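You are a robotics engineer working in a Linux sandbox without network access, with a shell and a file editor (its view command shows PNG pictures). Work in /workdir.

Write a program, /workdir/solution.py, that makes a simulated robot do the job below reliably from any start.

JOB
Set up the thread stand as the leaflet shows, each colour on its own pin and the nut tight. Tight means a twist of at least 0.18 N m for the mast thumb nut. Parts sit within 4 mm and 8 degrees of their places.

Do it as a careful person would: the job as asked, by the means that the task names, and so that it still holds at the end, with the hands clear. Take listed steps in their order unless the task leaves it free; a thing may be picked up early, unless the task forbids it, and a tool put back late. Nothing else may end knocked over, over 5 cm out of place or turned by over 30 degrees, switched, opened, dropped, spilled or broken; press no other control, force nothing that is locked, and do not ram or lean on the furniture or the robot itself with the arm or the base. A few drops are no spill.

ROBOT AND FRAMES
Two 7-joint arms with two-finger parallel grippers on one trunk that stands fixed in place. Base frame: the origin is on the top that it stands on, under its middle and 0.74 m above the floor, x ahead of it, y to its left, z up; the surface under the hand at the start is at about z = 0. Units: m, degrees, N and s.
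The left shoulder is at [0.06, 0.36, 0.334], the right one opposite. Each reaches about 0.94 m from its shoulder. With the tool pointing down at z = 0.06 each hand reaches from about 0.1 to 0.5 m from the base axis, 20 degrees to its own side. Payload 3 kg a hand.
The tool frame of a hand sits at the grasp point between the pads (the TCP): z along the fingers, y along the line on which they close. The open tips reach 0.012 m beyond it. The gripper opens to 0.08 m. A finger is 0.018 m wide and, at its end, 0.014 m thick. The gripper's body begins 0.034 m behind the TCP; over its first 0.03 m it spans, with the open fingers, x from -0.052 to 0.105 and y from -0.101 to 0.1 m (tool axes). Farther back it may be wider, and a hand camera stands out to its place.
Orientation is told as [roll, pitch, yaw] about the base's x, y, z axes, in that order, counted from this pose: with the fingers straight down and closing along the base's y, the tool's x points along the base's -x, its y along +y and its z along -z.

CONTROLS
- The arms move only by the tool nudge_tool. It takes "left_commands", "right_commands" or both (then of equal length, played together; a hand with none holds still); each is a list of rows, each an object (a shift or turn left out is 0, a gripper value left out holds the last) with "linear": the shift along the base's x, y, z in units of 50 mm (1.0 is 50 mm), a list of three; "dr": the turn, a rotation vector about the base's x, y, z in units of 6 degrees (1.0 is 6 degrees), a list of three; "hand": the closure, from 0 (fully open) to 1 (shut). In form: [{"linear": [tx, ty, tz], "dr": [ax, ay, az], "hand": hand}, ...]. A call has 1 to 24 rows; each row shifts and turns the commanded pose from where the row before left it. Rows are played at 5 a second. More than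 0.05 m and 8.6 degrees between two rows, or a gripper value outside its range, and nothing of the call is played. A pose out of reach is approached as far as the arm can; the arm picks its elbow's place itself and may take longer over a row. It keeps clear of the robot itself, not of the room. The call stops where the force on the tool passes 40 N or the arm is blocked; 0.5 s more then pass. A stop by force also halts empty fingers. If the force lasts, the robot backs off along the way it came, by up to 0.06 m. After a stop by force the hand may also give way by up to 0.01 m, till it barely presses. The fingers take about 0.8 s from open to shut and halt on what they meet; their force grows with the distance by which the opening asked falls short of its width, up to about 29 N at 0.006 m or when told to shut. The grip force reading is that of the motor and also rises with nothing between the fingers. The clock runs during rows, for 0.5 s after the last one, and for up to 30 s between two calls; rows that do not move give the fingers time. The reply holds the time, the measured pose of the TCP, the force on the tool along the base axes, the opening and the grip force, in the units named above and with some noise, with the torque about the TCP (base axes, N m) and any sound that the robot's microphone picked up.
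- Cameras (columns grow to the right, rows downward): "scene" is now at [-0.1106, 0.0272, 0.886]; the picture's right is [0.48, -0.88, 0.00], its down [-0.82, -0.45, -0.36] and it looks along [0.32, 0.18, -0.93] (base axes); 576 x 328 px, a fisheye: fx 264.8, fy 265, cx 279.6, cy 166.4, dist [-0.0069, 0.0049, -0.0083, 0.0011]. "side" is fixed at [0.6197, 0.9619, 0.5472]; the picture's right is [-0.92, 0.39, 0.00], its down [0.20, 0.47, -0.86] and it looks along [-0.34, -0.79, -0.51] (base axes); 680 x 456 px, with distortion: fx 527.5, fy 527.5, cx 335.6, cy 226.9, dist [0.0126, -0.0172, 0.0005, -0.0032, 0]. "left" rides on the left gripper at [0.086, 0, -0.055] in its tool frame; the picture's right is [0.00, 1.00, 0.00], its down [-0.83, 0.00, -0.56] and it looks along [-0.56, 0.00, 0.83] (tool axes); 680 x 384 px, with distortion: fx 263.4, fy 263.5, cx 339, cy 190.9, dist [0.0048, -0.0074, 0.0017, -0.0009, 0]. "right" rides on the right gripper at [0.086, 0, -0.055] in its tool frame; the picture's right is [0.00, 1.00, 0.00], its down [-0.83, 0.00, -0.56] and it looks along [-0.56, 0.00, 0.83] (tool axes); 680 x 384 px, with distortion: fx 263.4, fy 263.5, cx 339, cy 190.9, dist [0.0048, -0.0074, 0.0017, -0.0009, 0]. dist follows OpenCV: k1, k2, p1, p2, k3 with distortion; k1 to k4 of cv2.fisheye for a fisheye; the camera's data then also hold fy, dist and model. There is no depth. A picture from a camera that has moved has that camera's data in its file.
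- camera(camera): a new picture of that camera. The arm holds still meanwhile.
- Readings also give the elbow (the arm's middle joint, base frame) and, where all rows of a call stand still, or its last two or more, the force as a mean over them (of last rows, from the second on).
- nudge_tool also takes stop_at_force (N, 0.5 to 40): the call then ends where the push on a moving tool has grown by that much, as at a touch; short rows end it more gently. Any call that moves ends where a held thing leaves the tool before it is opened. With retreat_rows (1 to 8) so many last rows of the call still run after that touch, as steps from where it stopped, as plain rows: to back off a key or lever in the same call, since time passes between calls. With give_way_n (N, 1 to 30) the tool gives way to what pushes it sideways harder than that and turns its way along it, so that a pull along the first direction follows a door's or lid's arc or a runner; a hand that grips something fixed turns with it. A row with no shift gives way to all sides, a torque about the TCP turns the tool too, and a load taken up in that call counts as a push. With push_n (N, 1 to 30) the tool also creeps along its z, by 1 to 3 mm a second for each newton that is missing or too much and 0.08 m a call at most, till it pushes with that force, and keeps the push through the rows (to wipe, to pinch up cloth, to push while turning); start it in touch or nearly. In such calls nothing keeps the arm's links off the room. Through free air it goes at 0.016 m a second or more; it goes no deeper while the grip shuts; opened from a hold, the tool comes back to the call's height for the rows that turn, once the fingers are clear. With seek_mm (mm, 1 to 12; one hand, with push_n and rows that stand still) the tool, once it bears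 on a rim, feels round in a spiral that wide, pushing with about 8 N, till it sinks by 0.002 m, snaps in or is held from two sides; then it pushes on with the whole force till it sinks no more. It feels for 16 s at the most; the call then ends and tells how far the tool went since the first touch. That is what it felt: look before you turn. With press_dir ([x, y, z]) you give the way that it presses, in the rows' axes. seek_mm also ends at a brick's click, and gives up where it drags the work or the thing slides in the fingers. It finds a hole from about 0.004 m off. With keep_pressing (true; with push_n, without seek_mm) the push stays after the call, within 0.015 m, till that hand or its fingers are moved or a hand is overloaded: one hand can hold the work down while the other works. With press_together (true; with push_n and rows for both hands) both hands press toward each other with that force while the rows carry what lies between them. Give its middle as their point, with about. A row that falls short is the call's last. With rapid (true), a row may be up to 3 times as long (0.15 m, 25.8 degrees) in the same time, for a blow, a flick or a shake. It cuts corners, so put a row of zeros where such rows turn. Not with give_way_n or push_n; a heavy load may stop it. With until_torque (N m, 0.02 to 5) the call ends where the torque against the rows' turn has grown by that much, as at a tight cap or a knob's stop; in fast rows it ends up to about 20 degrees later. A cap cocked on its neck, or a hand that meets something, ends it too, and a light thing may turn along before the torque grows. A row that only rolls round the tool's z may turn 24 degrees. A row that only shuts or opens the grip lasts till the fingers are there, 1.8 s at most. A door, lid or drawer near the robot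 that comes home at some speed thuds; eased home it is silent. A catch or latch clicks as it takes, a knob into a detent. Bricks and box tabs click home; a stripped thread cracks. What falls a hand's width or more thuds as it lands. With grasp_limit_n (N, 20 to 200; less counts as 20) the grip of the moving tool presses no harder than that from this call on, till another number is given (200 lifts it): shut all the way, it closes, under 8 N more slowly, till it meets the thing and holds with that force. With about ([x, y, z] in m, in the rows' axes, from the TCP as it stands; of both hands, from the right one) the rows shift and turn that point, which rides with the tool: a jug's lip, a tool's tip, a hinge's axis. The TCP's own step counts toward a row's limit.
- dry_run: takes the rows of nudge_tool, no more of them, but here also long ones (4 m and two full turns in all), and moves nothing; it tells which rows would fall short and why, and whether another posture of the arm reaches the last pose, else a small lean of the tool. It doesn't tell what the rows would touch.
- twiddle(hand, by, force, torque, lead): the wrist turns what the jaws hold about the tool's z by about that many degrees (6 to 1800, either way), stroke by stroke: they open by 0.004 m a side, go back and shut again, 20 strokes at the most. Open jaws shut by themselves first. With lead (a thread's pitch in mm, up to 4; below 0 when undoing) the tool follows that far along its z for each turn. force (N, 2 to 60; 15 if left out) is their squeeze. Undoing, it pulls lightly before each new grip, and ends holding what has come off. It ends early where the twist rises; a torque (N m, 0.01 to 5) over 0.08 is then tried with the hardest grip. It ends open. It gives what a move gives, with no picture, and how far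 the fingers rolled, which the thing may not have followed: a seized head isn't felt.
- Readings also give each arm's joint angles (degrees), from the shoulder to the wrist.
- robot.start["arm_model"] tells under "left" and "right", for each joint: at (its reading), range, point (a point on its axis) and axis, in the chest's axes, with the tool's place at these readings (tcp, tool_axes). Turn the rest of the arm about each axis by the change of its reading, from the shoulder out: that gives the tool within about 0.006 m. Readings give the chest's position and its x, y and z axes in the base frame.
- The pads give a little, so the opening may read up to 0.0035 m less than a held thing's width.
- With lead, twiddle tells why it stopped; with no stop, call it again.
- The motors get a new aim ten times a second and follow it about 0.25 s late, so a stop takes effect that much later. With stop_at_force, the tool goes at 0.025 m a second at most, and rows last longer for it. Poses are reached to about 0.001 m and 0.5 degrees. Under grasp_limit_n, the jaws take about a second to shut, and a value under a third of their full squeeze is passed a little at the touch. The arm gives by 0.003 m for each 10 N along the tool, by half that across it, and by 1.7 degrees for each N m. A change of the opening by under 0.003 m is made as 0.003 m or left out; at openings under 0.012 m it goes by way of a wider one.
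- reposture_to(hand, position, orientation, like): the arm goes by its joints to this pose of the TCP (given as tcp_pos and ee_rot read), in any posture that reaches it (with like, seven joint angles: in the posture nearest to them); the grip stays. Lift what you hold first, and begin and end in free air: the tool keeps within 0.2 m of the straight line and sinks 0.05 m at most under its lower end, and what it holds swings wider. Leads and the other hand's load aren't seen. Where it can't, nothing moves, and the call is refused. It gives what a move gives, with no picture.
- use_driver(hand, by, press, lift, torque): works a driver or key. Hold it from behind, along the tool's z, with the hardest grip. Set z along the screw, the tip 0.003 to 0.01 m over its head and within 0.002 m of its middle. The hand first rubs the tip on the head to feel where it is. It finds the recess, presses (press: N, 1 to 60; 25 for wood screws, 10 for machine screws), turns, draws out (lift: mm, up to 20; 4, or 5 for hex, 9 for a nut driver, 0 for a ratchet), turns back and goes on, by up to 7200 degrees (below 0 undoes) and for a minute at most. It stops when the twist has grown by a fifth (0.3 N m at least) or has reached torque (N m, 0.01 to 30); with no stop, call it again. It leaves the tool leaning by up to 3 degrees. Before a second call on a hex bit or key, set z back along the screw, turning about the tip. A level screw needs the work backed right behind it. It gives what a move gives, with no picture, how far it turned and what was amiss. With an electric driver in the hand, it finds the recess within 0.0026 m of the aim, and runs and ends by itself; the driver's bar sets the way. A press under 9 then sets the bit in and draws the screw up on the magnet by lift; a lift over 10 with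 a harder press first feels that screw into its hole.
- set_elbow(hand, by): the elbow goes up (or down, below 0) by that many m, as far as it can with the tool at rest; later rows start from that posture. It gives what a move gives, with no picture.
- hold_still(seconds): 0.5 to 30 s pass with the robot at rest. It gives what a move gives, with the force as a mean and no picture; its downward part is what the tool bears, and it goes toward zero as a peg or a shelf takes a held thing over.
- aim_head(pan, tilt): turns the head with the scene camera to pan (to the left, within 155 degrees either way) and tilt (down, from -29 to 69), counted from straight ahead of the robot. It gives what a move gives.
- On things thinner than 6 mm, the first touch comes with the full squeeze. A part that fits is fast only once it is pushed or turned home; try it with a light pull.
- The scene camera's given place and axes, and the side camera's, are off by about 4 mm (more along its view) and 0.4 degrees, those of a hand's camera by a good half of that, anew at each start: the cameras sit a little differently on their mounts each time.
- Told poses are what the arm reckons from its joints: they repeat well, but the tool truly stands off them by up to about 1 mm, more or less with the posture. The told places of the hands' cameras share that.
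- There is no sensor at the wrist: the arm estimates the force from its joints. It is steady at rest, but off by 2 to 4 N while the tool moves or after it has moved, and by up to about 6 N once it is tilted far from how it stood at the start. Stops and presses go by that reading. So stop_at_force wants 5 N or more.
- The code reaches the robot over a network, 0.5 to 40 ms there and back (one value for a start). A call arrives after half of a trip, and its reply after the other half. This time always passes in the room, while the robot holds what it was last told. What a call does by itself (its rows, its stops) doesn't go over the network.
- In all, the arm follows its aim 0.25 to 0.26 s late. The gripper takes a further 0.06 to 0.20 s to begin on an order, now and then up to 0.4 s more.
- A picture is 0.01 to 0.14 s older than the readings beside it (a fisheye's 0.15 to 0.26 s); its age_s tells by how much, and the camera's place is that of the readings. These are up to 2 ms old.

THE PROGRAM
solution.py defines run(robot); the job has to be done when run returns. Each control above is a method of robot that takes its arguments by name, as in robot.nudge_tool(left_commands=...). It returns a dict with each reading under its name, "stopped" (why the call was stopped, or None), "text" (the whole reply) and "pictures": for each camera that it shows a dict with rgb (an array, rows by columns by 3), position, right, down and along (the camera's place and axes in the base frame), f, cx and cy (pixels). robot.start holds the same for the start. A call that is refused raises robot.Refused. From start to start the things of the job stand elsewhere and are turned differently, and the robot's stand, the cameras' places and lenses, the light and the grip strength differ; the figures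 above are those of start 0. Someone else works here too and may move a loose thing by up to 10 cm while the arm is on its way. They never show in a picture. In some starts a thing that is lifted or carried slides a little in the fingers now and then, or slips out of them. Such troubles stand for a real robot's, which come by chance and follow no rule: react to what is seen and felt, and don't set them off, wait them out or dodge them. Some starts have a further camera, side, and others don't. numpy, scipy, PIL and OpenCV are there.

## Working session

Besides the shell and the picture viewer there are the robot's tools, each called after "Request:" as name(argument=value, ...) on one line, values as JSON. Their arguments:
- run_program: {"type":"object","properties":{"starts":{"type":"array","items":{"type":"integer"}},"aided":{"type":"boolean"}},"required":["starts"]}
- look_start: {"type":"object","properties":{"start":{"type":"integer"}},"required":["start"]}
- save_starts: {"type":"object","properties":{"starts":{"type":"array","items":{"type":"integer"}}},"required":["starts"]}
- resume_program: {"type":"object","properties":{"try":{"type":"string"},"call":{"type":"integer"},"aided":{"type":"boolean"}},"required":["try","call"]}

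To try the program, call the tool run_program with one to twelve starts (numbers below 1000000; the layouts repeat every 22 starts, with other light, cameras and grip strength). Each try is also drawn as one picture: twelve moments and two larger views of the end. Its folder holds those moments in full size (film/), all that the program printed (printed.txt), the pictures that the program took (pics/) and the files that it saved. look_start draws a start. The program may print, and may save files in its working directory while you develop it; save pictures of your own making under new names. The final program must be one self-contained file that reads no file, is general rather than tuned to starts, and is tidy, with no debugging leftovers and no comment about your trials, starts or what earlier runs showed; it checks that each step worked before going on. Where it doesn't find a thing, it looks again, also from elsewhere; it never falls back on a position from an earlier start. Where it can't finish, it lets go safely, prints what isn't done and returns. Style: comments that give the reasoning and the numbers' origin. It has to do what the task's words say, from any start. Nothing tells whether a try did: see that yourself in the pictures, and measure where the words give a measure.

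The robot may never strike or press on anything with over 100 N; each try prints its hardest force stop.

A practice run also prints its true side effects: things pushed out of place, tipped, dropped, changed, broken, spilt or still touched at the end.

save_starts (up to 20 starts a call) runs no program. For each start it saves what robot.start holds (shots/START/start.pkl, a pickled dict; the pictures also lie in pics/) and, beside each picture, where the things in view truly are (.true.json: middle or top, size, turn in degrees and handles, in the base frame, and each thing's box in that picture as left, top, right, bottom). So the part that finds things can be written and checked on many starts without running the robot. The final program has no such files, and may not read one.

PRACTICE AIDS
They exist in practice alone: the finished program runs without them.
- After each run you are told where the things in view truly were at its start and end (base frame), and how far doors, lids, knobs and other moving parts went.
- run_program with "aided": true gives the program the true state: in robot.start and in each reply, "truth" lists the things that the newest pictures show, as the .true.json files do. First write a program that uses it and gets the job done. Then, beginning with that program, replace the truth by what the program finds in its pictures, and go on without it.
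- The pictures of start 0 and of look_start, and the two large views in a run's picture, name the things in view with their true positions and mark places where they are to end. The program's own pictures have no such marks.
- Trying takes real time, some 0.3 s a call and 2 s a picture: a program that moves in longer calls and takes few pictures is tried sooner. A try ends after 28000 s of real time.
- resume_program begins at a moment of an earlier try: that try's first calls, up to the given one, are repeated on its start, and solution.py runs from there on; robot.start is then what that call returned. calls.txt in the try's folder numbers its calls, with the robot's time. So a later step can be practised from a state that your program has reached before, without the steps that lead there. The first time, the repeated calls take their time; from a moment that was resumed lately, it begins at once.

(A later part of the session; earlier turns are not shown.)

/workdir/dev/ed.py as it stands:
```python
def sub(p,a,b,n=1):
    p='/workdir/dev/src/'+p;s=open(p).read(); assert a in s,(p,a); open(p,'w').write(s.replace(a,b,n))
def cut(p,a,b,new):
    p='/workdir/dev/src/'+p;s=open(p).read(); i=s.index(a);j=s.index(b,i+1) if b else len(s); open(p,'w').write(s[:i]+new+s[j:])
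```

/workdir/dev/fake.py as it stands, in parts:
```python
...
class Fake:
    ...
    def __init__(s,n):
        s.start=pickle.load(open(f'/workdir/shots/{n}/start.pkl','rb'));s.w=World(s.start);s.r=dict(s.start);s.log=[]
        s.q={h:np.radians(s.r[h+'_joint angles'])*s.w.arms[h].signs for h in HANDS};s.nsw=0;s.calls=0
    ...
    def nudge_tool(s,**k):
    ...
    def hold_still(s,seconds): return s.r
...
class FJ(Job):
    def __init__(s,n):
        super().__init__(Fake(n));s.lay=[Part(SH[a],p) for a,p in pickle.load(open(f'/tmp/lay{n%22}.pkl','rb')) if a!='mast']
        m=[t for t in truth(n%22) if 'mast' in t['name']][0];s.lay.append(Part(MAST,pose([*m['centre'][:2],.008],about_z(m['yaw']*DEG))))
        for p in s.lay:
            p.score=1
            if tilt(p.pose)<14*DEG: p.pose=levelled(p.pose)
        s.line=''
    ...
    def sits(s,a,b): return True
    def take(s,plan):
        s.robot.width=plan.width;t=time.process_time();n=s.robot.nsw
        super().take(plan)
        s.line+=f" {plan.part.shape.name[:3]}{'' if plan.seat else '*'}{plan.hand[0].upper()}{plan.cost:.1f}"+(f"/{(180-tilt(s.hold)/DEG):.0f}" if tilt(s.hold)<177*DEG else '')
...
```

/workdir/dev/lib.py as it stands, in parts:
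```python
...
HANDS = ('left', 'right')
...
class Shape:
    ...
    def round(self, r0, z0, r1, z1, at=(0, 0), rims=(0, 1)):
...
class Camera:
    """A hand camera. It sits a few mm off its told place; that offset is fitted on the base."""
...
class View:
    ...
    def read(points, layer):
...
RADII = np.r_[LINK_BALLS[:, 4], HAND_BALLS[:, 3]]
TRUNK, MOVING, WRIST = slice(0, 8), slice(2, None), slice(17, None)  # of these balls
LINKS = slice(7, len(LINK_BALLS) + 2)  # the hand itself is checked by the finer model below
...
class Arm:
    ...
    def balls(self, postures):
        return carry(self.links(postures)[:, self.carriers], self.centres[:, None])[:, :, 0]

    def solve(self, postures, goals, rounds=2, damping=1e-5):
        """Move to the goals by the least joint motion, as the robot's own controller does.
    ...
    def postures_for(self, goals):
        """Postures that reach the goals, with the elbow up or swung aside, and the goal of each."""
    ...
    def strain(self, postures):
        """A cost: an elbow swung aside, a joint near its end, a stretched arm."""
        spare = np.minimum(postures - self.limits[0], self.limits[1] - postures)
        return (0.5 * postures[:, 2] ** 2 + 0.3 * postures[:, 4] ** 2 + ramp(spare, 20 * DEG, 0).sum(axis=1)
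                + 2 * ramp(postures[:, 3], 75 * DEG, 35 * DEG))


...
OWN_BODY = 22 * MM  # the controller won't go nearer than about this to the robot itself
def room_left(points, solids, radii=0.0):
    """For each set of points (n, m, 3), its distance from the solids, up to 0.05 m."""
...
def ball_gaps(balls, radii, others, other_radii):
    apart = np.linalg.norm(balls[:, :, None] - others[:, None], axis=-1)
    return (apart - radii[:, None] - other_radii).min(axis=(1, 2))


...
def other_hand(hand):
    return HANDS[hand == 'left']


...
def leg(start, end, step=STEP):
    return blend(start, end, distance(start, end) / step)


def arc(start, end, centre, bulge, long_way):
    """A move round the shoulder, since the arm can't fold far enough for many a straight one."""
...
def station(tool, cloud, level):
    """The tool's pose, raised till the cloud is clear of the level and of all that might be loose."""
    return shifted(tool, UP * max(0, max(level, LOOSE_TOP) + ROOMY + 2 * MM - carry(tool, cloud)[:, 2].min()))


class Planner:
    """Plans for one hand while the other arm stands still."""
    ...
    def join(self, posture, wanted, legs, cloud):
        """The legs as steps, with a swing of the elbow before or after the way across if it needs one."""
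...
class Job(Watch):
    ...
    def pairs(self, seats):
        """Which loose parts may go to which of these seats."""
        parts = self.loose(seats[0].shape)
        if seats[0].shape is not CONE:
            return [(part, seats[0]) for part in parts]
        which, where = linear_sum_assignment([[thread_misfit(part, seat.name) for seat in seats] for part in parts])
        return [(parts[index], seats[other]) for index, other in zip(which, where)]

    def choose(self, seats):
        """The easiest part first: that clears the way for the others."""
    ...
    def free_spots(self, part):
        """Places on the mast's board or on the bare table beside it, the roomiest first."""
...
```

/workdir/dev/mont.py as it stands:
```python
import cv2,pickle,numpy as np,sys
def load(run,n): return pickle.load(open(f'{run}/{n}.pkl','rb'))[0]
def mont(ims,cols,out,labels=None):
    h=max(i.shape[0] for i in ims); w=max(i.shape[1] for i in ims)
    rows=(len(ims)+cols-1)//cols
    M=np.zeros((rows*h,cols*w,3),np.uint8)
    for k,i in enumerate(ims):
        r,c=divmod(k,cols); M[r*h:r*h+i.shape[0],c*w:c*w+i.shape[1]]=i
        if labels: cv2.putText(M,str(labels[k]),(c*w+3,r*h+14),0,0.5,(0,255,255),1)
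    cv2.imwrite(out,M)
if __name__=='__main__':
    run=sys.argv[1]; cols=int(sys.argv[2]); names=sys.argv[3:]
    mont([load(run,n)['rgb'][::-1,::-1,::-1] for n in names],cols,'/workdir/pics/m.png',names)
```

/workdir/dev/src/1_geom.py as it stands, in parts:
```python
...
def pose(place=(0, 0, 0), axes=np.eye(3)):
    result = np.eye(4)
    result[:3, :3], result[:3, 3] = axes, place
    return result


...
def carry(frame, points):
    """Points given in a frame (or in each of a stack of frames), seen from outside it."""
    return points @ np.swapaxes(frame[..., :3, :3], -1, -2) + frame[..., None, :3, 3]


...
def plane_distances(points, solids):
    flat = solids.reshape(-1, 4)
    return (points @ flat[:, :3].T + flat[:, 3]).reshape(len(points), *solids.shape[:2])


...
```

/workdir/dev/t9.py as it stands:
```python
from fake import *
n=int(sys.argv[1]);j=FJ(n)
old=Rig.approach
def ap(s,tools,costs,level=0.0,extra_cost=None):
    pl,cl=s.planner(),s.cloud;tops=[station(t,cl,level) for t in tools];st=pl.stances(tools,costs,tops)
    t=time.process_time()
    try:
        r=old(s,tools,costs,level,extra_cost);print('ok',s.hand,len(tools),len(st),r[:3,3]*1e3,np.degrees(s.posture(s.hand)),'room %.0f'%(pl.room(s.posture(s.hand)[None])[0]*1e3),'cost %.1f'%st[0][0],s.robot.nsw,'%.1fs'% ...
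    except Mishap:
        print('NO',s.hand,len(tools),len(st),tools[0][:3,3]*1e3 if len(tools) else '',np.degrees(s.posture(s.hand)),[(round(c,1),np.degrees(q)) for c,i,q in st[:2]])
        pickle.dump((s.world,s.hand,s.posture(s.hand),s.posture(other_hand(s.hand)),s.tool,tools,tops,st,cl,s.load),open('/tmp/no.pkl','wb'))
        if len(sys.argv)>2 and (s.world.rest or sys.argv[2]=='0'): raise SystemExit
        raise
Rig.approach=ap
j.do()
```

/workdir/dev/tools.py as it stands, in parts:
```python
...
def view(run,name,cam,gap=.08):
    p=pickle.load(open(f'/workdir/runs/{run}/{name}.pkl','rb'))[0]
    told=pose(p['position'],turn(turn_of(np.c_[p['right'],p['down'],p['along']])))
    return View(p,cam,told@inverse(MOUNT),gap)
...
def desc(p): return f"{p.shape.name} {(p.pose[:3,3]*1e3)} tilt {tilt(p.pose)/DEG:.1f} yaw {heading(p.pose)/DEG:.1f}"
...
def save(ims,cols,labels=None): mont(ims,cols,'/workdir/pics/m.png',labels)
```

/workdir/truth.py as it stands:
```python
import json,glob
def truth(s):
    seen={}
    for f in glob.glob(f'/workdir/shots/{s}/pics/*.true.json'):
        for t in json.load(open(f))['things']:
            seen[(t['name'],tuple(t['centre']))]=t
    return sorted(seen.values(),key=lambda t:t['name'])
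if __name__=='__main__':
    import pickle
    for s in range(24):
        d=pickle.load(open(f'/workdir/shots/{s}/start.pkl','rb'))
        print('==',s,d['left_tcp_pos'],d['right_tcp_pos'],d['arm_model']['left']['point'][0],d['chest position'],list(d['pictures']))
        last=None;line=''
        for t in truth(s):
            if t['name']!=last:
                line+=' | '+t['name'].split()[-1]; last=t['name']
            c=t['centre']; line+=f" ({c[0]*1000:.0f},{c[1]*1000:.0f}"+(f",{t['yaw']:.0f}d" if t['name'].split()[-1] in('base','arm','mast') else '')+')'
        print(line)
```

```bash
cd /workdir/dev && python3 - <<'E'
s=open('fake.py').read()
s=s.replace("    def take(s,plan):","""    def choose(s,seats):
        try: return super().choose(seats)
        except Mishap as e:
            for p,seat in s.pairs(seats):
                print('   NOWAY',desc(p),'rel mast',(p.pose[:2,3]-s.world.rest.pose[:2,3])*1e3)
                pickle.dump((s.world,s.parked,p,seat),open(f'/tmp/noway{s.n}{p.shape.name[:3]}.pkl','wb'))
                p.pose=pose([*s.free_spots(p)[0]]);return super().choose(seats)
    def take(s,plan):""")
s=s.replace("super().__init__(Fake(n));","super().__init__(Fake(n));s.n=n;")
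open('fake.py','w').write(s)
E
export OMP_NUM_THREADS=1; (timeout 560 python3 fake.py $(seq 0 2 21) > /tmp/f0.txt 2>&1 &  timeout 560 python3 fake.py $(seq 1 2 21) > /tmp/f1.txt 2>&1; wait); cat /tmp/f0.txt /tmp/f1.txt | uniq -c | cut -c5-330
```

```text
  1    NOWAY holder [ 464.6 -196.8    7.6] tilt 0.0 yaw -0.0 rel mast [-18.4 -51.8]
  3    Once more: the right arm finds no way there.
 12    Elsewhere: the right arm finds no way there.
  1   FAIL there is nowhere to put the cone
  1 0  padR2.7 padR2.7 padR2.8 padL4.3/15 holR1.8 holR0.2 holR1.0 holR0.2 masR1.8 conL2.9 conR5.3/15 conR6.5/30 | swings 22 calls 246 99s
  1    NOWAY holder [ 478.1 -394.9    8.2] tilt 0.0 yaw -0.0 rel mast [ -4.9 -49.9]
 10    Once more: the left arm finds no way there.
  1   FAIL the tries are used up
  1 2  padL2.0 padL2.3 padL2.6 padL7.6/45 holL1.5 holL0.2 holR2.0 holL0.5 masR2.0 conR2.0 conL2.4 conR2.3 conR6.3/30 guiR2.4 | swings 52 calls 343 55s
  1    NOWAY pad [ 148.2 -191.    -3.2] tilt 0.0 yaw 0.0 rel mast [-334.8  -46. ]
  1    NOWAY holder [ 450.6 -193.9    6.3] tilt 0.0 yaw -0.0 rel mast [-32.4 -48.9]
  1 4  padR2.2 padR2.3 padR2.6 padR1.8 holR0.2 holR1.7 holR1.1 holR0.3 masR2.0 conL4.5 conR5.5/15 conR6.5/30 conL8.1/30 guiL3.3 spaR5.6/30 guiL3.4/15 nutL1.0 | swings 50 calls 385 36s
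  1    NOWAY pad [ 253.3 -338.9    5. ] tilt 0.0 yaw 0.2 rel mast [-229.7  -43.9]
  1    NOWAY pad [ 341.6 -163.2    2.7] tilt 0.0 yaw -0.1 rel mast [-141.4  131.8]
  6    Once more: the left arm finds no way there.
  2    Elsewhere: the left arm finds no way there.
  1   FAIL there is nowhere to put the guide arm
  1 6  padL3.1 padL3.9/15 padL1.6 padL1.6 holL0.3 holL1.5/15 holL1.3/15 holR7.5/30 masR1.7 conR2.0 conR2.0 conR2.1 conL8.1/60 guiL5.4/15 spaL0.9 guiL3.5/15 | swings 38 calls 333 64s
  1   FAIL the left arm finds no way there
  1 8  | swings 0 calls 0 5s
  1   FAIL the left arm finds no way there
  1 10  | swings 0 calls 0 7s
  1   FAIL the left arm finds no way there
  1 12  | swings 0 calls 0 5s
  1   FAIL the left arm finds no way there
  1 14  | swings 0 calls 0 7s
  1   FAIL the left arm finds no way there
  1 16  | swings 0 calls 0 4s
  1   FAIL the left arm finds no way there
  1 18  | swings 0 calls 0 6s
  1    NOWAY holder [ 435.4 -201.1    8.1] tilt 0.0 yaw 0.0 rel mast [-47.6 -56.1]
  3    Once more: the left arm finds no way there.
  1   FAIL there is nowhere to put the guide arm
  1 20  padR2.1 padR2.5 padL4.3/15 padR8.2/45 holR0.2 holR1.4 holL1.0 holL0.2 masR2.1 conL3.1 conL3.8 conR6.1/15 conL7.5/45 guiL3.6 | swings 46 calls 320 48s
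  6    A picture is left out: the right arm finds no way there
  1   FAIL the right arm finds no way there
  1 1  | swings 0 calls 2 17s
  1   FAIL the left arm finds no way there
  1 3  | swings 0 calls 0 4s
  1    Once more: the left arm finds no way there.
  1    NOWAY holder [ 460.8 -291.4    8. ] tilt 0.0 yaw 0.0 rel mast [-22.2 -46.4]
  3    Once more: the left arm finds no way there.
 10    Once more: the right arm finds no way there.
  1   FAIL the tries are used up
  1 5  padL2.9 padL2.8 padL2.8 padL5.1/15 holR0.5 holR1.3 holR1.4 holL0.5 masL1.6 masR2.4 conR2.0 conR2.1 conR3.3 conR5.9/30 | swings 30 calls 301 133s
  1   FAIL the left arm finds no way there
  1 7  | swings 0 calls 0 2s
  1   FAIL the left arm finds no way there
  1 9  | swings 0 calls 0 4s
 10    Once more: the left arm finds no way there.
  1   FAIL the tries are used up
  1 11  padL2.9 padL2.7 padL3.0 padL4.5 holL0.2 holL0.3 holL0.5 holL2.5/30 masR2.0 conR2.1 conR2.1 conR2.4 conR6.3/15 guiL5.4/15 spaL3.2 guiL3.9/30 | swings 40 calls 351 66s
  1    NOWAY holder [ 443.3 -303.3    6.6] tilt 0.0 yaw 0.0 rel mast [-39.7 -58.3]
  3    Once more: the left arm finds no way there.
  3    Once more: the right arm finds no way there.
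 12    Elsewhere: the right arm finds no way there.
  1   FAIL there is nowhere to put the cone
  1 13  padR3.1 padL2.8 padL2.9 padR7.5/45 holR0.5 holR0.2 holL0.5 holL0.2 masL1.6 masR2.0 conR2.1 conR2.0 conL2.7 conR5.2/15 | swings 34 calls 294 108s
  3    Once more: the right arm finds no way there.
 12    Elsewhere: the right arm finds no way there.
  1   FAIL there is nowhere to put the cone
  1 15  padR2.4 padR2.8 padL2.8 padL3.0 holR0.5 holR0.2 holR0.5 holR3.9/45 masR1.8 conR2.7 | swings 21 calls 206 89s
```

```bash
cd /workdir/dev
cat > t10.py <<'E'
from fake import *
w,hand,q,idle,tool,tools,tops,st,cl,load=pickle.load(open('/tmp/no.pkl','rb'))
pl=Planner(w,hand,idle,load)
def why(q):
    arm,other=w.arms[hand],w.arms[other_hand(hand)];b=arm.balls(q[None])
    d={'self':ball_gaps(b[:,WRIST],RADII[WRIST],b[:,TRUNK],RADII[TRUNK])[0]-OWN_BODY,'other':ball_gaps(b[:,MOVING],RADII[MOVING],other.balls(idle[None]),RADII)[0]-OWN_BODY,'body':room_left(b[:,LINKS.start:],w.body,RADII[LINKS.start:])[0]-OWN_BODY}
    g=plane_distances(b[0,LINKS],pl.solids).max(2)-RADII[LINKS,None]-.005;i,k=np.unravel_index(g.argmin(),g.shape);d[f'ball{i+7}-solid{k}']=g.min()
    k=min(d,key=d.get);return '%s %.0f'%(k,d[k]*1e3)
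def trace(q,poses):
    for n,g in enumerate(poses):
        a,ok=pl.arm.solve(q[None],g,rounds=3);q=a[0]
        if n%2==0 or n==len(poses)-1: print('  ',g[:3,3]*1e3,np.degrees(q).round(),ok[0],why(q),'hand %.0f'%(1e3*room_left(carry(g[None],cl),pl.solids)[0]))
    return q
print(hand,'start',tool[:3,3]*1e3,why(q),len(tools),len(st))
if st:
    c,i,want=st[0];top=tops[i];print(top[:3,3]*1e3,top[:3,2],np.degrees(want),why(want))
    s=station(tool,cl,0);print('fwd');trace(q,np.r_[leg(tool,s),arc(s,top,pl.arm.shoulder,0,False)])
else:
    ps,wh=pl.arm.postures_for(np.array(tools));print(len(ps))
    for k in np.argsort(pl.arm.strain(ps))[:3]:
        print(k,np.degrees(ps[k]),why(ps[k]));trace(ps[k],leg(tools[wh[k]],tops[wh[k]]))
E
export OMP_NUM_THREADS=1; for n in 8 3 1; do python3 t9.py $n 0 | tail -1 | cut -c1-200; python3 t10.py; done
```

```text
NO left 8 38 [380. 500. 300.] [-36.   20.1  -4.9  98.1   2.   62.  -41.5] [(np.float64(0.1), array([ 23.6, -33.8,  -0. , 156.1,  -0. ,  57.7,  23.6])), (np.float64(0.2), array([ 55. , -38.8, -30.4, 15
left start [556.  -61.5 287. ] ball13-solid4 -24 8 38
[380. 500. 300.] [ 0.  0. -1.] [ 23.6 -33.8  -0.  156.1  -0.   57.7  23.6] body 28
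fwd
   [556.  -61.5 287. ] [-36.  20.  -5.  98.   2.  62. -42.] True ball13-solid4 -24 hand 35
   [571.   -6.1 288. ] [-33.  16.  -3. 104.   1.  60. -36.] True ball13-solid4 -32 hand 20
   [580.3  48.9 288.9] [-29.  12.  -2. 109.   1.  59. -31.] True ball13-solid4 -40 hand 17
   [584.1 102.8 289.9] [-26.   8.   0. 114.   0.  57. -26.] True ball13-solid4 -46 hand 18
   [582.8 155.1 290.9] [-24.   5.   2. 119.  -0.  56. -21.] True ball13-solid4 -51 hand 19
   [576.5 205.4 291.8] [-21.   1.   4. 123.  -0.  56. -17.] True ball13-solid4 -54 hand 20
   [565.7 253.2 292.8] [-19.  -3.   7. 128.   0.  55. -12.] True ball13-solid4 -39 hand 25
   [550.6 298.2 293.7] [-17.  -7.   9. 132.   1.  54.  -8.] True ball14-solid4 -33 hand 40
   [531.7 339.9 294.7] [-14. -11.  12. 136.   3.  54.  -4.] True ball14-solid4 -34 hand 50
   [509.4 378.  295.7] [-12. -15.  14. 140.   4.  54.  -1.] True ball14-solid4 -18 hand 50
   [484.2 412.4 296.6] [-10. -19.  16. 144.   6.  55.   2.] True ball15-solid4 0 hand 50
   [456.6 442.7 297.6] [ -7. -24.  18. 147.   9.  56.   5.] True ball15-solid4 6 hand 50
   [427.  468.8 298.6] [ -4. -29.  20. 151.  11.  57.   7.] True body 28 hand 50
   [395.9 490.7 299.5] [ -1. -34.  22. 154.  14.  58.  10.] True body 28 hand 50
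   [380. 500. 300.] [  0. -36.  23. 156.  15.  59.  11.] True body 28 hand 50
NO left 8 38 [380. 500. 300.] [-35.3  21.1  -4.6  89.6   1.8  69.4 -40.3] [(np.float64(0.1), array([ 23.6, -33.8,  -0. , 156.1,  -0. ,  57.7,  23.6])), (np.float64(0.2), array([ 55. , -38.8, -30.4, 15
left start [577.3 -60.5 333.2] ball13-solid4 -38 8 38
[380. 500. 300.] [ 0.  0. -1.] [ 23.6 -33.8  -0.  156.1  -0.   57.7  23.6] body 28
fwd
   [577.3 -60.5 333.2] [-35.  21.  -5.  90.   2.  69. -40.] True ball13-solid4 -37 hand 50
   [590.3  -3.9 330.7] [-32.  17.  -3.  96.   1.  67. -35.] True ball13-solid4 -46 hand 50
   [597.6  51.9 328.3] [-29.  13.  -1. 103.   0.  65. -30.] True ball13-solid4 -53 hand 50
   [599.5 106.5 325.8] [-26.   9.   0. 108.   0.  63. -25.] True ball13-solid4 -58 hand 48
   [596.2 159.3 323.4] [-23.   5.   2. 114.  -0.  61. -20.] True ball13-solid4 -63 hand 50
   [588.1 209.8 320.9] [-21.   1.   5. 119.  -0.  60. -16.] True ball13-solid4 -53 hand 49
   [575.5 257.7 318.4] [-18.  -3.   7. 124.   0.  59. -12.] True ball14-solid4 -43 hand 46
   [558.7 302.5 316. ] [-16.  -7.   9. 129.   1.  58.  -8.] True ball14-solid4 -43 hand 44
   [538.3 343.8 313.5] [-14. -11.  12. 133.   3.  57.  -4.] True ball14-solid4 -41 hand 50
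   [514.5 381.5 311.1] [-12. -15.  14. 138.   4.  57.  -1.] True ball14-solid4 -17 hand 50
   [488.  415.3 308.6] [ -9. -19.  16. 142.   6.  57.   2.] True ball15-solid4 -7 hand 50
   [459.1 444.9 306.1] [ -7. -24.  18. 146.   9.  57.   5.] True ball15-solid4 6 hand 50
   [428.4 470.2 303.7] [ -4. -29.  20. 150.  11.  58.   8.] True body 28 hand 50
   [396.4 491.2 301.2] [ -1. -34.  22. 154.  14.  59.  10.] True body 28 hand 50
   [380. 500. 300.] [  0. -36.  23. 156.  15.  59.  11.] True body 28 hand 50
NO right 8 38 [ 287.6 -420.   297.3] [  0.6  20.   -0.7 105.4   0.3  54.6  -0.2] [(np.float64(0.3), array([-11.7, -43.7,   0.1, 160.3,  -3.9,  83. , -10.4])), (np.float64(0.4), array([ 17.9, -48.6, -2
right start [ 694.4 -359.7  240.7] ball22-solid3 -49 8 38
[ 287.6 -420.   297.3] [-0.3  0.  -0.9] [-11.7 -43.7   0.1 160.3  -3.9  83.  -10.4] body 28
fwd
   [ 694.4 -359.7  240.7] [  1.  20.  -1. 105.   0.  55.  -0.] True ball22-solid3 -49 hand -46
   [ 640.9 -379.7  248.2] [ -1.  12.  -1. 115.   0.  55.  -2.] True ball12-solid4 -31 hand -24
   [ 586.8 -396.1  255.8] [ -2.   4.  -2. 124.  -0.  57.  -4.] True ball13-solid4 -41 hand 3
   [ 532.3 -408.7  263.3] [ -2.  -3.  -3. 132.  -1.  60.  -5.] True ball13-solid4 -39 hand 20
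   [ 477.6 -417.7  270.9] [ -3. -11.  -4. 139.  -2.  63.  -6.] True ball14-solid4 -29 hand 27
   [ 423.  -422.9  278.4] [ -4. -20.  -4. 146.  -4.  67.  -6.] True ball15-solid4 3 hand 35
   [ 368.5 -424.5  286. ] [ -5. -29.  -5. 152.  -5.  73.  -7.] True ball15-solid4 25 hand 42
   [ 314.4 -422.4  293.5] [ -6. -39.  -5. 158.  -6.  79.  -7.] True body 28 hand 49
   [ 287.6 -420.   297.3] [ -7. -44.  -5. 160.  -6.  83.  -7.] True body 28 hand 50
```

```bash
cd /workdir/dev && cat room.py | head -40; ls ../runs/008_start40 ../runs/008_start40/pics; cat > t11.py <<'E'
from fake import *
for n in range(40):
    f=Fake(n);m=[t for t in truth(n%22) if 'mast' in t['name']][0]['centre'];out=''
    for h in HANDS:
        b=f.w.arms[h].balls(f.q[h][None])[0];pen=np.minimum(b[:,0]+RADII-(m[0]-.15),b[:,2]+RADII-.665);k=pen.argmax()
        out+=f" | {h[0]} tcp{np.array(f.r[h+'_tcp_pos'])*1e3} pen {pen[k]*1e3:.0f} ball{k} {(b[k]-[m[0],m[1],0])*1e3}"
    if n<22: print(n,'%.0f %.0f'%(m[0]*1e3,m[1]*1e3),out)
E
python3 t11.py
```

```text
from kin import *
from shapefit import *
np.set_printoptions(precision=0,suppress=True,linewidth=150)
def ray(s,u,v):
    p=pickle.load(open(f'../shots/{s}/start.pkl','rb'))['pictures']['scene'];K=np.array([[p['f'],0,p['cx']],[0,p['fy'],p['cy']],[0,0,1]])
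    x=cv2.fisheye.undistortPoints(np.array([[[u/1.5,v/1.5]]]),K,p['dist'])[0,0];d=np.c_[p['right'],p['down'],p['along']]@np.r_[x,1]
    m={1:(483,-245),10:(483,-345),19:(483,-295),18:(433,-345)}[s]
    return p['position']-np.r_[m,0]*1e-3,d/np.linalg.norm(d)
def tri(rs):
    A=sum(np.eye(3)-np.outer(d,d) for o,d in rs);b=sum((np.eye(3)-np.outer(d,d))@o for o,d in rs);x=np.linalg.solve(A,b)
    return x*1000,[round(np.linalg.norm(np.cross(x-o,d))*1000) for o,d in rs]
print('tray (rel mast)',tri([ray(1,317,72),ray(10,508,40),ray(19,433,52),ray(18,191,57)]))
print('corner',tri([ray(1,2,178),ray(10,112,82),ray(19,71,110)]))
for s,u,v in[(1,440,75),(1,440,97),(1,440,105)]:
    o,d=ray(s,u,v);print([(o+d*(x-o[0])/d[0])*1000 for x in(0,0.03,0.06,.1)])
def ori(yaw=0,pitch=0): return Rot.from_euler('xyz',[0,pitch,yaw],degrees=True).as_matrix()@R0
def camp(c,pi=34.2): R=ori(0,pi);return np.array(c)-R@[0.086,0,-0.055],R
st=pickle.load(open('../shots/18/start.pkl','rb'));K=Kin(st,'right');q=K.q0
for p,R in[([K.tcp[0],K.tcp[1],.36],ori()),camp([.3,-.36,.46]),camp([.382,-.348,.37])]: q=K.track(q,np.array(p),R)
print(np.degrees(q),K.fk(q)[2][[3,5,6]]*1000)
st=pickle.load(open('../shots/36/start.pkl','rb'));K=Kin(st,'left');q=K.q0;print(K.tcp*1000,np.degrees(q))
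for p,R in[([.55,K.tcp[1],.36],ori()),camp([.454,-.071,.415],5)]: q=K.track(q,np.array(p),R)
print(np.degrees(q),K.fk(q)[2][[3,5,6]]*1000)
# top views at fixed heights, mast-relative grid
ims=[]
for r,n,m,z in[('006_start24','R1',(483,-345),.085),('006_start24','R0',(483,-345),.085),('006_start24','R0',(483,-345),0.0),('006_start22','R0',(483,-145),0.0)]:
    v=V(load('../runs/'+r,n),'R');X,Y=np.meshgrid(np.arange(250,-450,-1.5),np.arange(200,-450,-1.5),indexing='ij')
    uv=v.proj(np.c_[X.ravel()+m[0],Y.ravel()+m[1],np.full(X.size,z*1000)]*1e-3).reshape(*X.shape,2).astype(np.float32)
    im=cv2.remap(v.p['rgb'][...,::-1].copy(),uv[...,0],uv[...,1],cv2.INTER_LINEAR)
    for g in range(-400,300,100):
        im[int((250-g)/1.5),::3]=(0,255,255);cv2.putText(im,str(g),(0,int((250-g)/1.5)),0,.4,(0,255,255))
        if g<200: im[::3,int((200-g)/1.5)]=(0,255,255);cv2.putText(im,str(g),(int((200-g)/1.5),460),0,.4,(0,255,255))
    ims.append(im)
mont(ims,4,'../pics/m.png')
../runs/008_start40:
calls.txt
film
film.png
log.pkl
pics
printed.txt
solution.py
w0.pkl
w1.pkl
w2.pkl
w3.pkl
w4.pkl
w5.pkl
w6.pkl

../runs/008_start40/pics:
000_left.json
000_left.png
000_right.json
000_right.png
000_scene.json
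000_scene.png
000_side.json
000_side.png
026_right.json
026_right.png
028_right.json
028_right.png
030_right.json
030_right.png
032_right.json
032_right.png
035_right.json
035_right.png
037_right.json
037_right.png
040_right.json
040_right.png
0 483 -145  | l tcp[422.4 316.3 340.4] pen -33 ball21 [-60.2 461.2 582.2] | r tcp[ 567.4 -102.2  285.1] pen 14 ball14 [-162.6  -85.5  620.7]
1 483 -245  | l tcp[550.9  99.3 318.6] pen 23 ball14 [-185.5  479.8  641.3] | r tcp[ 694.4 -359.7  240.7] pen 5 ball12 [-166.  -129.1  610.4]
2 483 -345  | l tcp[516.4   2.8 353.4] pen 21 ball15 [-136.7  539.6  634.1] | r tcp[ 382.9 -468.1  358.6] pen -15 ball21 [-100.  -123.2  600.5]
3 483 -345  | l tcp[577.3 -60.5 333.2] pen 33 ball13 [-173.4  510.1  639.7] | r tcp[ 408.2 -496.1  315.3] pen -41 ball16 [-223.1   -7.2  584.2]
4 483 -145  | l tcp[512.6 343.5 343.4] pen -13 ball15 [-215.3  542.3  636.1] | r tcp[475.  -95.7 374.1] pen 1 ball21 [ -8.2  48.6 615.9]
5 483 -245  | l tcp[541.5 142.5 313.4] pen 8 ball14 [-200.   503.4  641.6] | r tcp[ 581.4 -364.6  277. ] pen 17 ball14 [-172.8 -116.9  623.7]
6 483 -295  | l tcp[484.3  28.7 323.4] pen 8 ball15 [-163.5  509.4  620.9] | r tcp[ 496.6 -372.4  327.5] pen -25 ball15 [-227.5  -24.7  626.5]
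7 483 -445  | l tcp[588.9 -70.4 276.5] pen 1 ball13 [-156.9  588.2  608.3] | r tcp[ 396.2 -480.5  375.8] pen 3 ball21 [-86.7 -35.2 618.3]
8 483 -445  | l tcp[556.  -61.5 287. ] pen 19 ball13 [-177.3  605.7  626.2] | r tcp[ 447.2 -464.5  345.7] pen -18 ball16 [-203.2  108.3  607.3]
9 483 -145  | l tcp[532.5 315.8 270.5] pen -7 ball14 [-214.7  484.7  623.9] | r tcp[ 553.3 -200.   310.2] pen 10 ball14 [-198.2 -140.4  641.2]
10 483 -345  | l tcp[545.9  -1.3 294.8] pen 12 ball14 [-164.5  516.9  618.8] | r tcp[ 390.2 -486.5  331.9] pen -42 ball21 [ -92.2 -141.5  573.4]
11 483 -295  | l tcp[555.   66.9 327.3] pen 31 ball14 [-177.1  511.9  642.2] | r tcp[ 503.9 -365.8  297.4] pen -11 ball15 [-212.8  -23.1  609.3]
12 483 -245  | l tcp[626.9  95.  301.6] pen 34 ball13 [-165.8  466.9  641. ] | r tcp[ 443.1 -349.3  362.5] pen -11 ball21 [ -39.6 -104.2  604.4]
13 483 -245  | l tcp[532.8 122.6 362. ] pen 32 ball15 [-156.1  519.3  644.7] | r tcp[ 583.  -380.6  331.8] pen 19 ball14 [-188.9 -124.4  651.7]
14 483 -445  | l tcp[551.2 -55.8 309.4] pen 20 ball13 [-187.8  612.6  638.7] | r tcp[ 353.4 -391.   375.6] pen 3 ball21 [-129.7   53.7  617.6]
15 483 -145  | l tcp[550.3 381.2 305.9] pen 0 ball15 [-171.8  560.5  613.1] | r tcp[ 543.4 -122.3  344.4] pen 20 ball15 [-182.4  -45.3  633.3]
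16 483 -445  | l tcp[614.4  -4.4 321. ] pen 29 ball13 [-154.1  636.6  635.9] | r tcp[ 397.4 -513.2  356.1] pen -17 ball21 [-86.2 -69.1 598. ]
17 483 -245  | l tcp[552.   93.2 342.2] pen 19 ball14 [-188.8  479.2  652.5] | r tcp[ 527.2 -318.9  309.4] pen 3 ball15 [-196.1  -46.7  615.9]
18 433 -345  | l tcp[556.9 -56.  323.6] pen 33 ball13 [-164.9  479.4  640.2] | r tcp[ 368.4 -370.2  318.4] pen -54 ball21 [-64.  -24.4 561. ]
19 483 -295  | l tcp[555.6 181.6 336.8] pen 17 ball15 [-144.5  601.3  629.5] | r tcp[ 459.  -338.1  310.3] pen -43 ball16 [-216.7   28.7  582.1]
20 483 -145  | l tcp[442.3 343.4 315.7] pen -40 ball16 [-228.7  575.   585. ] | r tcp[597.6 -87.8 339.4] pen 30 ball14 [-172.5  -27.   637.3]
21 483 -345  | l tcp[529.4  -4.2 358.3] pen 22 ball15 [-125.6  533.   635.1] | r tcp[ 463.6 -500.1  326. ] pen -31 ball16 [-173.9  -15.7  594.4]
```

```bash
cd /workdir/dev && python3 - <<'E'
from tools import *
ims=[];lab=[]
for i in range(7):
    p=pickle.load(open(f'../runs/008_start40/w{i}.pkl','rb'))[0];ims.append(p['rgb'][::-1,::-1,::-1].copy());lab.append(f'w{i}');print(i,np.array(p['position'])*1e3,np.array(p['along'])*100)
save(ims[:6],3,lab[:6])
from fake import *
# replay of the two stops
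for n,h,goals in((18,'right',[(None,None),([.3,-.36,.46],34.2),([.382,-.348,.37],34.2)]),(36,'left',[(None,None),([.454,-.071,.415],5)])):
    print(open(f'../runs/007_start{n if n>22 else 40}/printed.txt').read()[:700])
E
grep -n "" ../runs/007_start40/calls.txt | head -20 | cut -c1-200;  grep -n "" ../runs/007_start36/calls.txt | head -8 | cut -c1-200
```

```text
0 [ 334.1 -167.5  418.1] [ 45.5 -65.2 -60.7]
1 [ 332.9 -165.9  418. ] [ 46.5 -65.4 -59.7]
2 [ 334.7 -167.4  403.3] [ 46.2 -69.2 -55.5]
3 [ 352.2 -116.6  370.2] [ 49.6 -86.2  -9.8]
4 [ 336.3 -164.   346.3] [ 47.2 -82.9 -30. ]
5 [ 388.5 -201.8  254.4] [-77.8  45.6 -43.3]
6 [388.4 -51.  253.7] [-78.1  45.1 -43.3]
STOP stopped in row 5 (right hand): the arm was blocked (forearm on something outside); the commanded pose is now the measured one

STOP stopped in row 2 (left hand): the arm was blocked (forearm on something outside); the commanded pose is now the measured one

1:1 1.2 s nudge_tool
2:2 2.0 s nudge_tool
3:3 3.7 s nudge_tool
4:4 3.7 s camera
5:5 6.0 s nudge_tool
6:6 6.0 s camera
7:7 7.5 s nudge_tool
8:8 7.6 s camera
9:9 9.3 s nudge_tool
10:10 9.3 s camera
11:11 11.8 s nudge_tool
12:12 11.8 s camera
13:13 15.0 s nudge_tool
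14:14 15.0 s camera
15:15 17.1 s nudge_tool
16:16 17.1 s camera
17:17 18.8 s nudge_tool
18:18 18.8 s camera
19:19 20.4 s nudge_tool
20:20 23.0 s nudge_tool
1:1 1.2 s nudge_tool
2:2 1.9 s nudge_tool
3:3 3.6 s nudge_tool
4:4 3.6 s camera
5:5 4.5 s nudge_tool
6:6 4.6 s camera
7:7 6.7 s nudge_tool
8:8 6.7 s camera
```

View /workdir/pics/m.png

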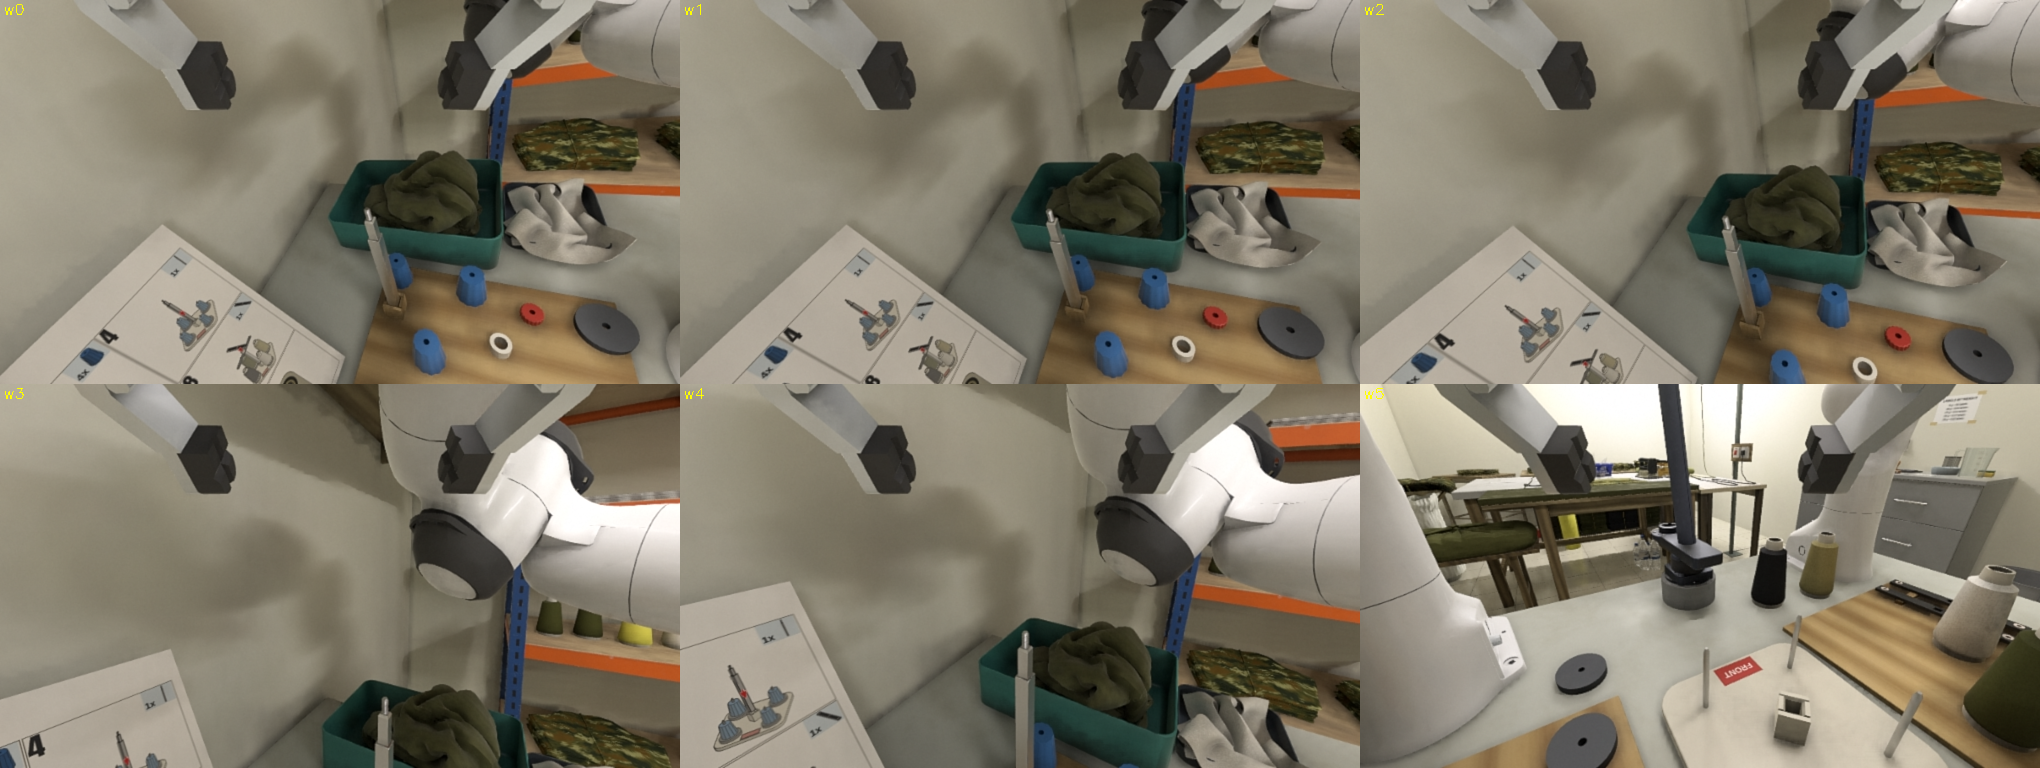

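```bash
cd /workdir/dev && cat > t12.py <<'E'
from fake import *
for run,n in(('007_start40',40),('007_start36',36)):
    log=pickle.load(open(f'../runs/{run}/log.pkl','rb'))
    print(type(log),len(log),str(log[0])[:300] if isinstance(log,list) else log.keys())
E
python3 t12.py; grep -n "look\|go(" ../runs/007_start40/solution.py | sed -n 3,22p | cut -c1-220
```

```text
33:        R=ori(az,pitch); h.go(a,np.array(c)-R@[0.086,0,-0.055],R,still=1); h.look(a,name)
35:        p,R=h.pose(a); h.go(a,[min(p[0],0.55),p[1],0.36])
47:    h.go('left',[0.40,b[1]+0.2,0.2],ori(),still=1); h.look('left','L5')
48:    h.go('left',[0.35,b[1]+0.38,0.2],ori(),still=1); h.look('left','L6')
49:    h.go('left',[0.35,0.45,0.36],ori())
52:    h.go('right',[0.35,b[1]-0.05,0.28])
55:    h.go('right',[0.47,b[1],0.22],ori(0,-20),still=1); h.look('right','R5')Traceback (most recent call last):
  File "/workdir/dev/t12.py", line 3, in <module>
    log=pickle.load(open(f'../runs/{run}/log.pkl','rb'))
                    ~~~~^^^^^^^^^^^^^^^^^^^^^^^^^^^^^^^
FileNotFoundError: [Errno 2] No such file or directory: '../runs/007_start40/log.pkl'
```

```bash
cd /workdir/dev && sed -n 30,46p ../runs/007_start40/solution.py | cut -c1-200; cat > t12.py <<'E'
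from fake import *
for run,n,h,names in(('007_start40',40,'right',['R0','R1']),('007_start36',36,'left',['L0','L1']),('007_start36',36,'right',['R0','R1']),('007_start40',40,'left',['L0','L1'])):
    f=Fake(n%22);m=[t for t in truth(n%22) if 'mast' in t['name']][0]['centre'];arm=f.w.arms[h];T=f.tool(h);q=f.q[h][None]
    for G in [pose([min(T[0,3],.55),T[1,3],.36],T[:3,:3])]+[view(run,x,Camera()).tool for x in names]:
        for g in leg(T,G): q,_=arm.solve(q,g,rounds=4)
        T=G;b=arm.balls(q)[0]
        print(run,h,T[:3,3]*1e3,' '.join(f'b{k}({(b[k,0]-m[0])*1e3:.0f},{(b[k,1]-m[1])*1e3:.0f},{b[k,2]*1e3:.0f})' for k in (11,13,15,17,18,20,21) if b[k,2]>.58))
E
python3 t12.py
```

```text
    h=H(robot)
    b=[t for t in robot.start['truth'] if 'base' in t['name']]
    def cam(a,c,az,name,pitch=34.2):
        R=ori(az,pitch); h.go(a,np.array(c)-R@[0.086,0,-0.055],R,still=1); h.look(a,name)
    for a in('left','right'):
        p,R=h.pose(a); h.go(a,[min(p[0],0.55),p[1],0.36])
    cam('right',[0.30,-0.36,0.46],0,'R0')
    cam('left',[0.30,0.28,0.46],0,'L0')
    b=b or [t for t in h.cam['truth'] if 'base' in t['name']]
    b=np.array(b[0]['centre'])*[1,1,0]
    def view(a,tgt,dist,elev,az,name):
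        d=np.array([np.cos(np.radians(elev))*np.cos(np.radians(az)),np.cos(np.radians(elev))*np.sin(np.radians(az)),-np.sin(np.radians(elev))])
        cam(a,np.array(tgt)-dist*d,az,name,elev-55.8)
    cam('left',[0.36,b[1]+0.28,0.36],0,'L1')
    cam('left',[0.22,b[1]+0.15,0.36],0,'L2',20)
    view('left',b+[0,0,0.03],0.24,70,-70,'L3')
    view('left',b+[0,0,0.03],0.24,60,20,'L4')
007_start40 right [ 368.4 -370.2  360. ] b11(-542,-15,614) b13(-417,-18,658) b15(-321,25,626) b17(-207,63,587) b21(-64,-25,602)
007_start40 right [ 340.6 -360.2  365.6] b11(-437,-15,655) b13(-309,-15,692) b15(-216,30,654) b17(-105,69,609) b18(-50,59,587)
007_start40 right [ 422.  -348.   276.1] b11(-324,-13,657) b13(-192,-10,662) b15(-112,37,604)
007_start36 left [550.  -55.8 360. ] b11(-294,702,616) b13(-199,621,659) b15(-98,593,626) b17(14,548,587) b21(67,389,602)
007_start36 left [538.8 -71.5 357.6] b11(-293,696,613) b13(-199,612,657) b15(-99,581,624) b17(11,534,584) b21(61,373,600)
007_start36 left [400.9 126.7 266.5] b11(-350,767,650) b13(-232,707,653) b15(-148,712,583)
007_start36 right [ 353.4 -391.   360. ] b11(-607,95,604) b13(-484,83,651) b15(-385,120,621) b17(-268,151,585) b21(-130,54,602)
007_start36 right [ 341.6 -360.7  366.5] b11(-486,90,654) b13(-359,89,692) b15(-265,133,654) b17(-154,171,609) b18(-98,160,587)
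007_start36 right [ 441.5 -455.   276.1] b11(-352,71,652) b13(-222,45,659) b15(-136,75,597)
007_start40 left [550. -56. 360.] b11(-269,571,613) b13(-174,490,657) b15(-70,473,625) b17(46,441,586) b21(117,289,602)
007_start40 left [340.7 280.5 366.7] b11(-397,824,637) b13(-275,790,676) b15(-175,785,631) b17(-60,768,581)
007_start40 left [400.3 234.8 265.5] b11(-319,726,655) b13(-192,688,656) b15(-107,701,587)
```

```bash
cd /workdir && cat > solution.py <<'E'
import numpy as np, pickle
def run(robot):
    def row(h,d,w=(0,0,0),n=8): return robot.nudge_tool(**{h+'_commands':[{'linear':list(np.array(d)/n/.05),'dr':list(np.array(w)/n/6)}]*n+[{}]*2})
    for h,y in(('left',.5),('right',-.45)):
        p=np.array(robot.start[h+'_tcp_pos']);row(h,[.36-p[0],0,0]);row(h,[0,y-p[1],.26-p[2]],n=16)
    for i,(pan,t) in enumerate(((0,20),(35,20),(-35,20))):
        robot.aim_head(pan=pan,tilt=t);robot.hold_still(seconds=1);pickle.dump((robot.camera(camera='scene')['pictures']['scene'],None),open(f'h{i}.pkl','wb'))
    row('left',[0,-.15,0]);
    row('left',[.1,0,0],(0,-60,0),10);pickle.dump((robot.camera(camera='left')['pictures']['left'],None),open('u0.pkl','wb'))
    row('left',[0,0,0],(0,-25,0),10);pickle.dump((robot.camera(camera='left')['pictures']['left'],None),open('u1.pkl','wb'))
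    row('left',[0,0,0],(0,0,-30),10);pickle.dump((robot.camera(camera='left')['pictures']['left'],None),open('u2.pkl','wb'))
E
```

```text
(no output)
```

Request:
run_program(starts=[36])

```text
start 36: the program ran to its end; ended at 34 s after 20 calls; force stops 0; side effects: none; picture: runs/014_start36/film.png
truly, at the start (base frame, m): thread stand base middle [0.376, -0.155, 0.045], turned -91.0 degrees; cone pad middle [0.253, -0.312, 0.013], turned -90.0 degrees; cone holder middle [0.471, -0.311, 0.033], turned 78.0 degrees; overlock cone middle [0.391, 0.009, 0.067], turned -156.0 degrees; cone pad middle [0.282, -0.416, 0.013], turned 65.0 degrees; cone holder middle [0.415, -0.39, 0.033], turned -90.0 degrees; overlock cone middle [0.24, 0.143, 0.067], turned 150.0 degrees; cone pad middle [0.146, -0.515, 0.005], turned -138.0 degrees; cone holder middle [0.41, -0.458, 0.033], turned -165.0 degrees; overlock cone middle [0.169, 0.016, 0.059], turned 89.0 degrees; cone pad middle [0.34, -0.312, 0.013], turned -90.0 degrees; cone holder middle [0.485, -0.392, 0.033], turned 138.0 degrees; overlock cone middle [0.435, 0.121, 0.067], turned -6.0 degrees; square mast middle [0.483, -0.445, 0.118], turned -90.0 degrees; thread guide arm middle [0.32, 0.21, 0.018], turned 0.0 degrees; thread guide arm middle [0.32, 0.26, 0.018], turned 0.0 degrees
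truly, at the end (base frame, m): thread stand base middle [0.376, -0.155, 0.045], turned -91.0 degrees; cone pad middle [0.253, -0.312, 0.013], turned -90.0 degrees; cone holder middle [0.471, -0.311, 0.033], turned 78.0 degrees; overlock cone middle [0.391, 0.009, 0.067], turned -156.0 degrees; cone pad middle [0.282, -0.416, 0.013], turned 65.0 degrees; cone holder middle [0.415, -0.39, 0.033], turned -90.0 degrees; overlock cone middle [0.24, 0.143, 0.067], turned 150.0 degrees; cone pad middle [0.146, -0.515, 0.005], turned -138.0 degrees; cone holder middle [0.41, -0.458, 0.033], turned -165.0 degrees; overlock cone middle [0.169, 0.016, 0.059], turned 89.0 degrees; cone pad middle [0.34, -0.312, 0.013], turned -90.0 degrees; cone holder middle [0.485, -0.392, 0.033], turned 138.0 degrees; overlock cone middle [0.435, 0.121, 0.067], turned -6.0 degrees; square mast middle [0.483, -0.445, 0.118], turned -90.0 degrees; thread guide arm middle [0.32, 0.21, 0.018], turned 0.0 degrees; thread guide arm middle [0.32, 0.26, 0.018], turned 0.0 degrees
```

```bash
cd /workdir/dev && python3 - <<'E'
from tools import *
ims=[];lab=[]
for n in('h1','h0','h2','u0','u1','u2'):
    p=pickle.load(open(f'../runs/014_start36/{n}.pkl','rb'))[0];im=p['rgb'][...,::-1]
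    im=im[::-1,::-1].copy() if n[0]=='u' else cv2.copyMakeBorder(im.copy(),0,56,0,104,cv2.BORDER_CONSTANT)
    ims.append(im);lab.append(n);print(n,np.array(p['position'])*1e3,np.array(p['along'])*100)
save(ims,3,lab)
E
```

```text
h1 [-82.8  54.2 954.2] [ 76.9  53.9 -34.3]
h0 [-65.8   0.2 954.2] [ 93.9   0.1 -34.3]
h2 [-82.9 -54.1 954.2] [ 76.9 -54.  -34.3]
u0 [370.  351.6 213.6] [99.7  0.   7.2]
u1 [378.5 351.2 199.6] [97.1  0.3 23.8]
u2 [389.9 391.7 198.2] [ 84.1 -48.1  24.9]
```

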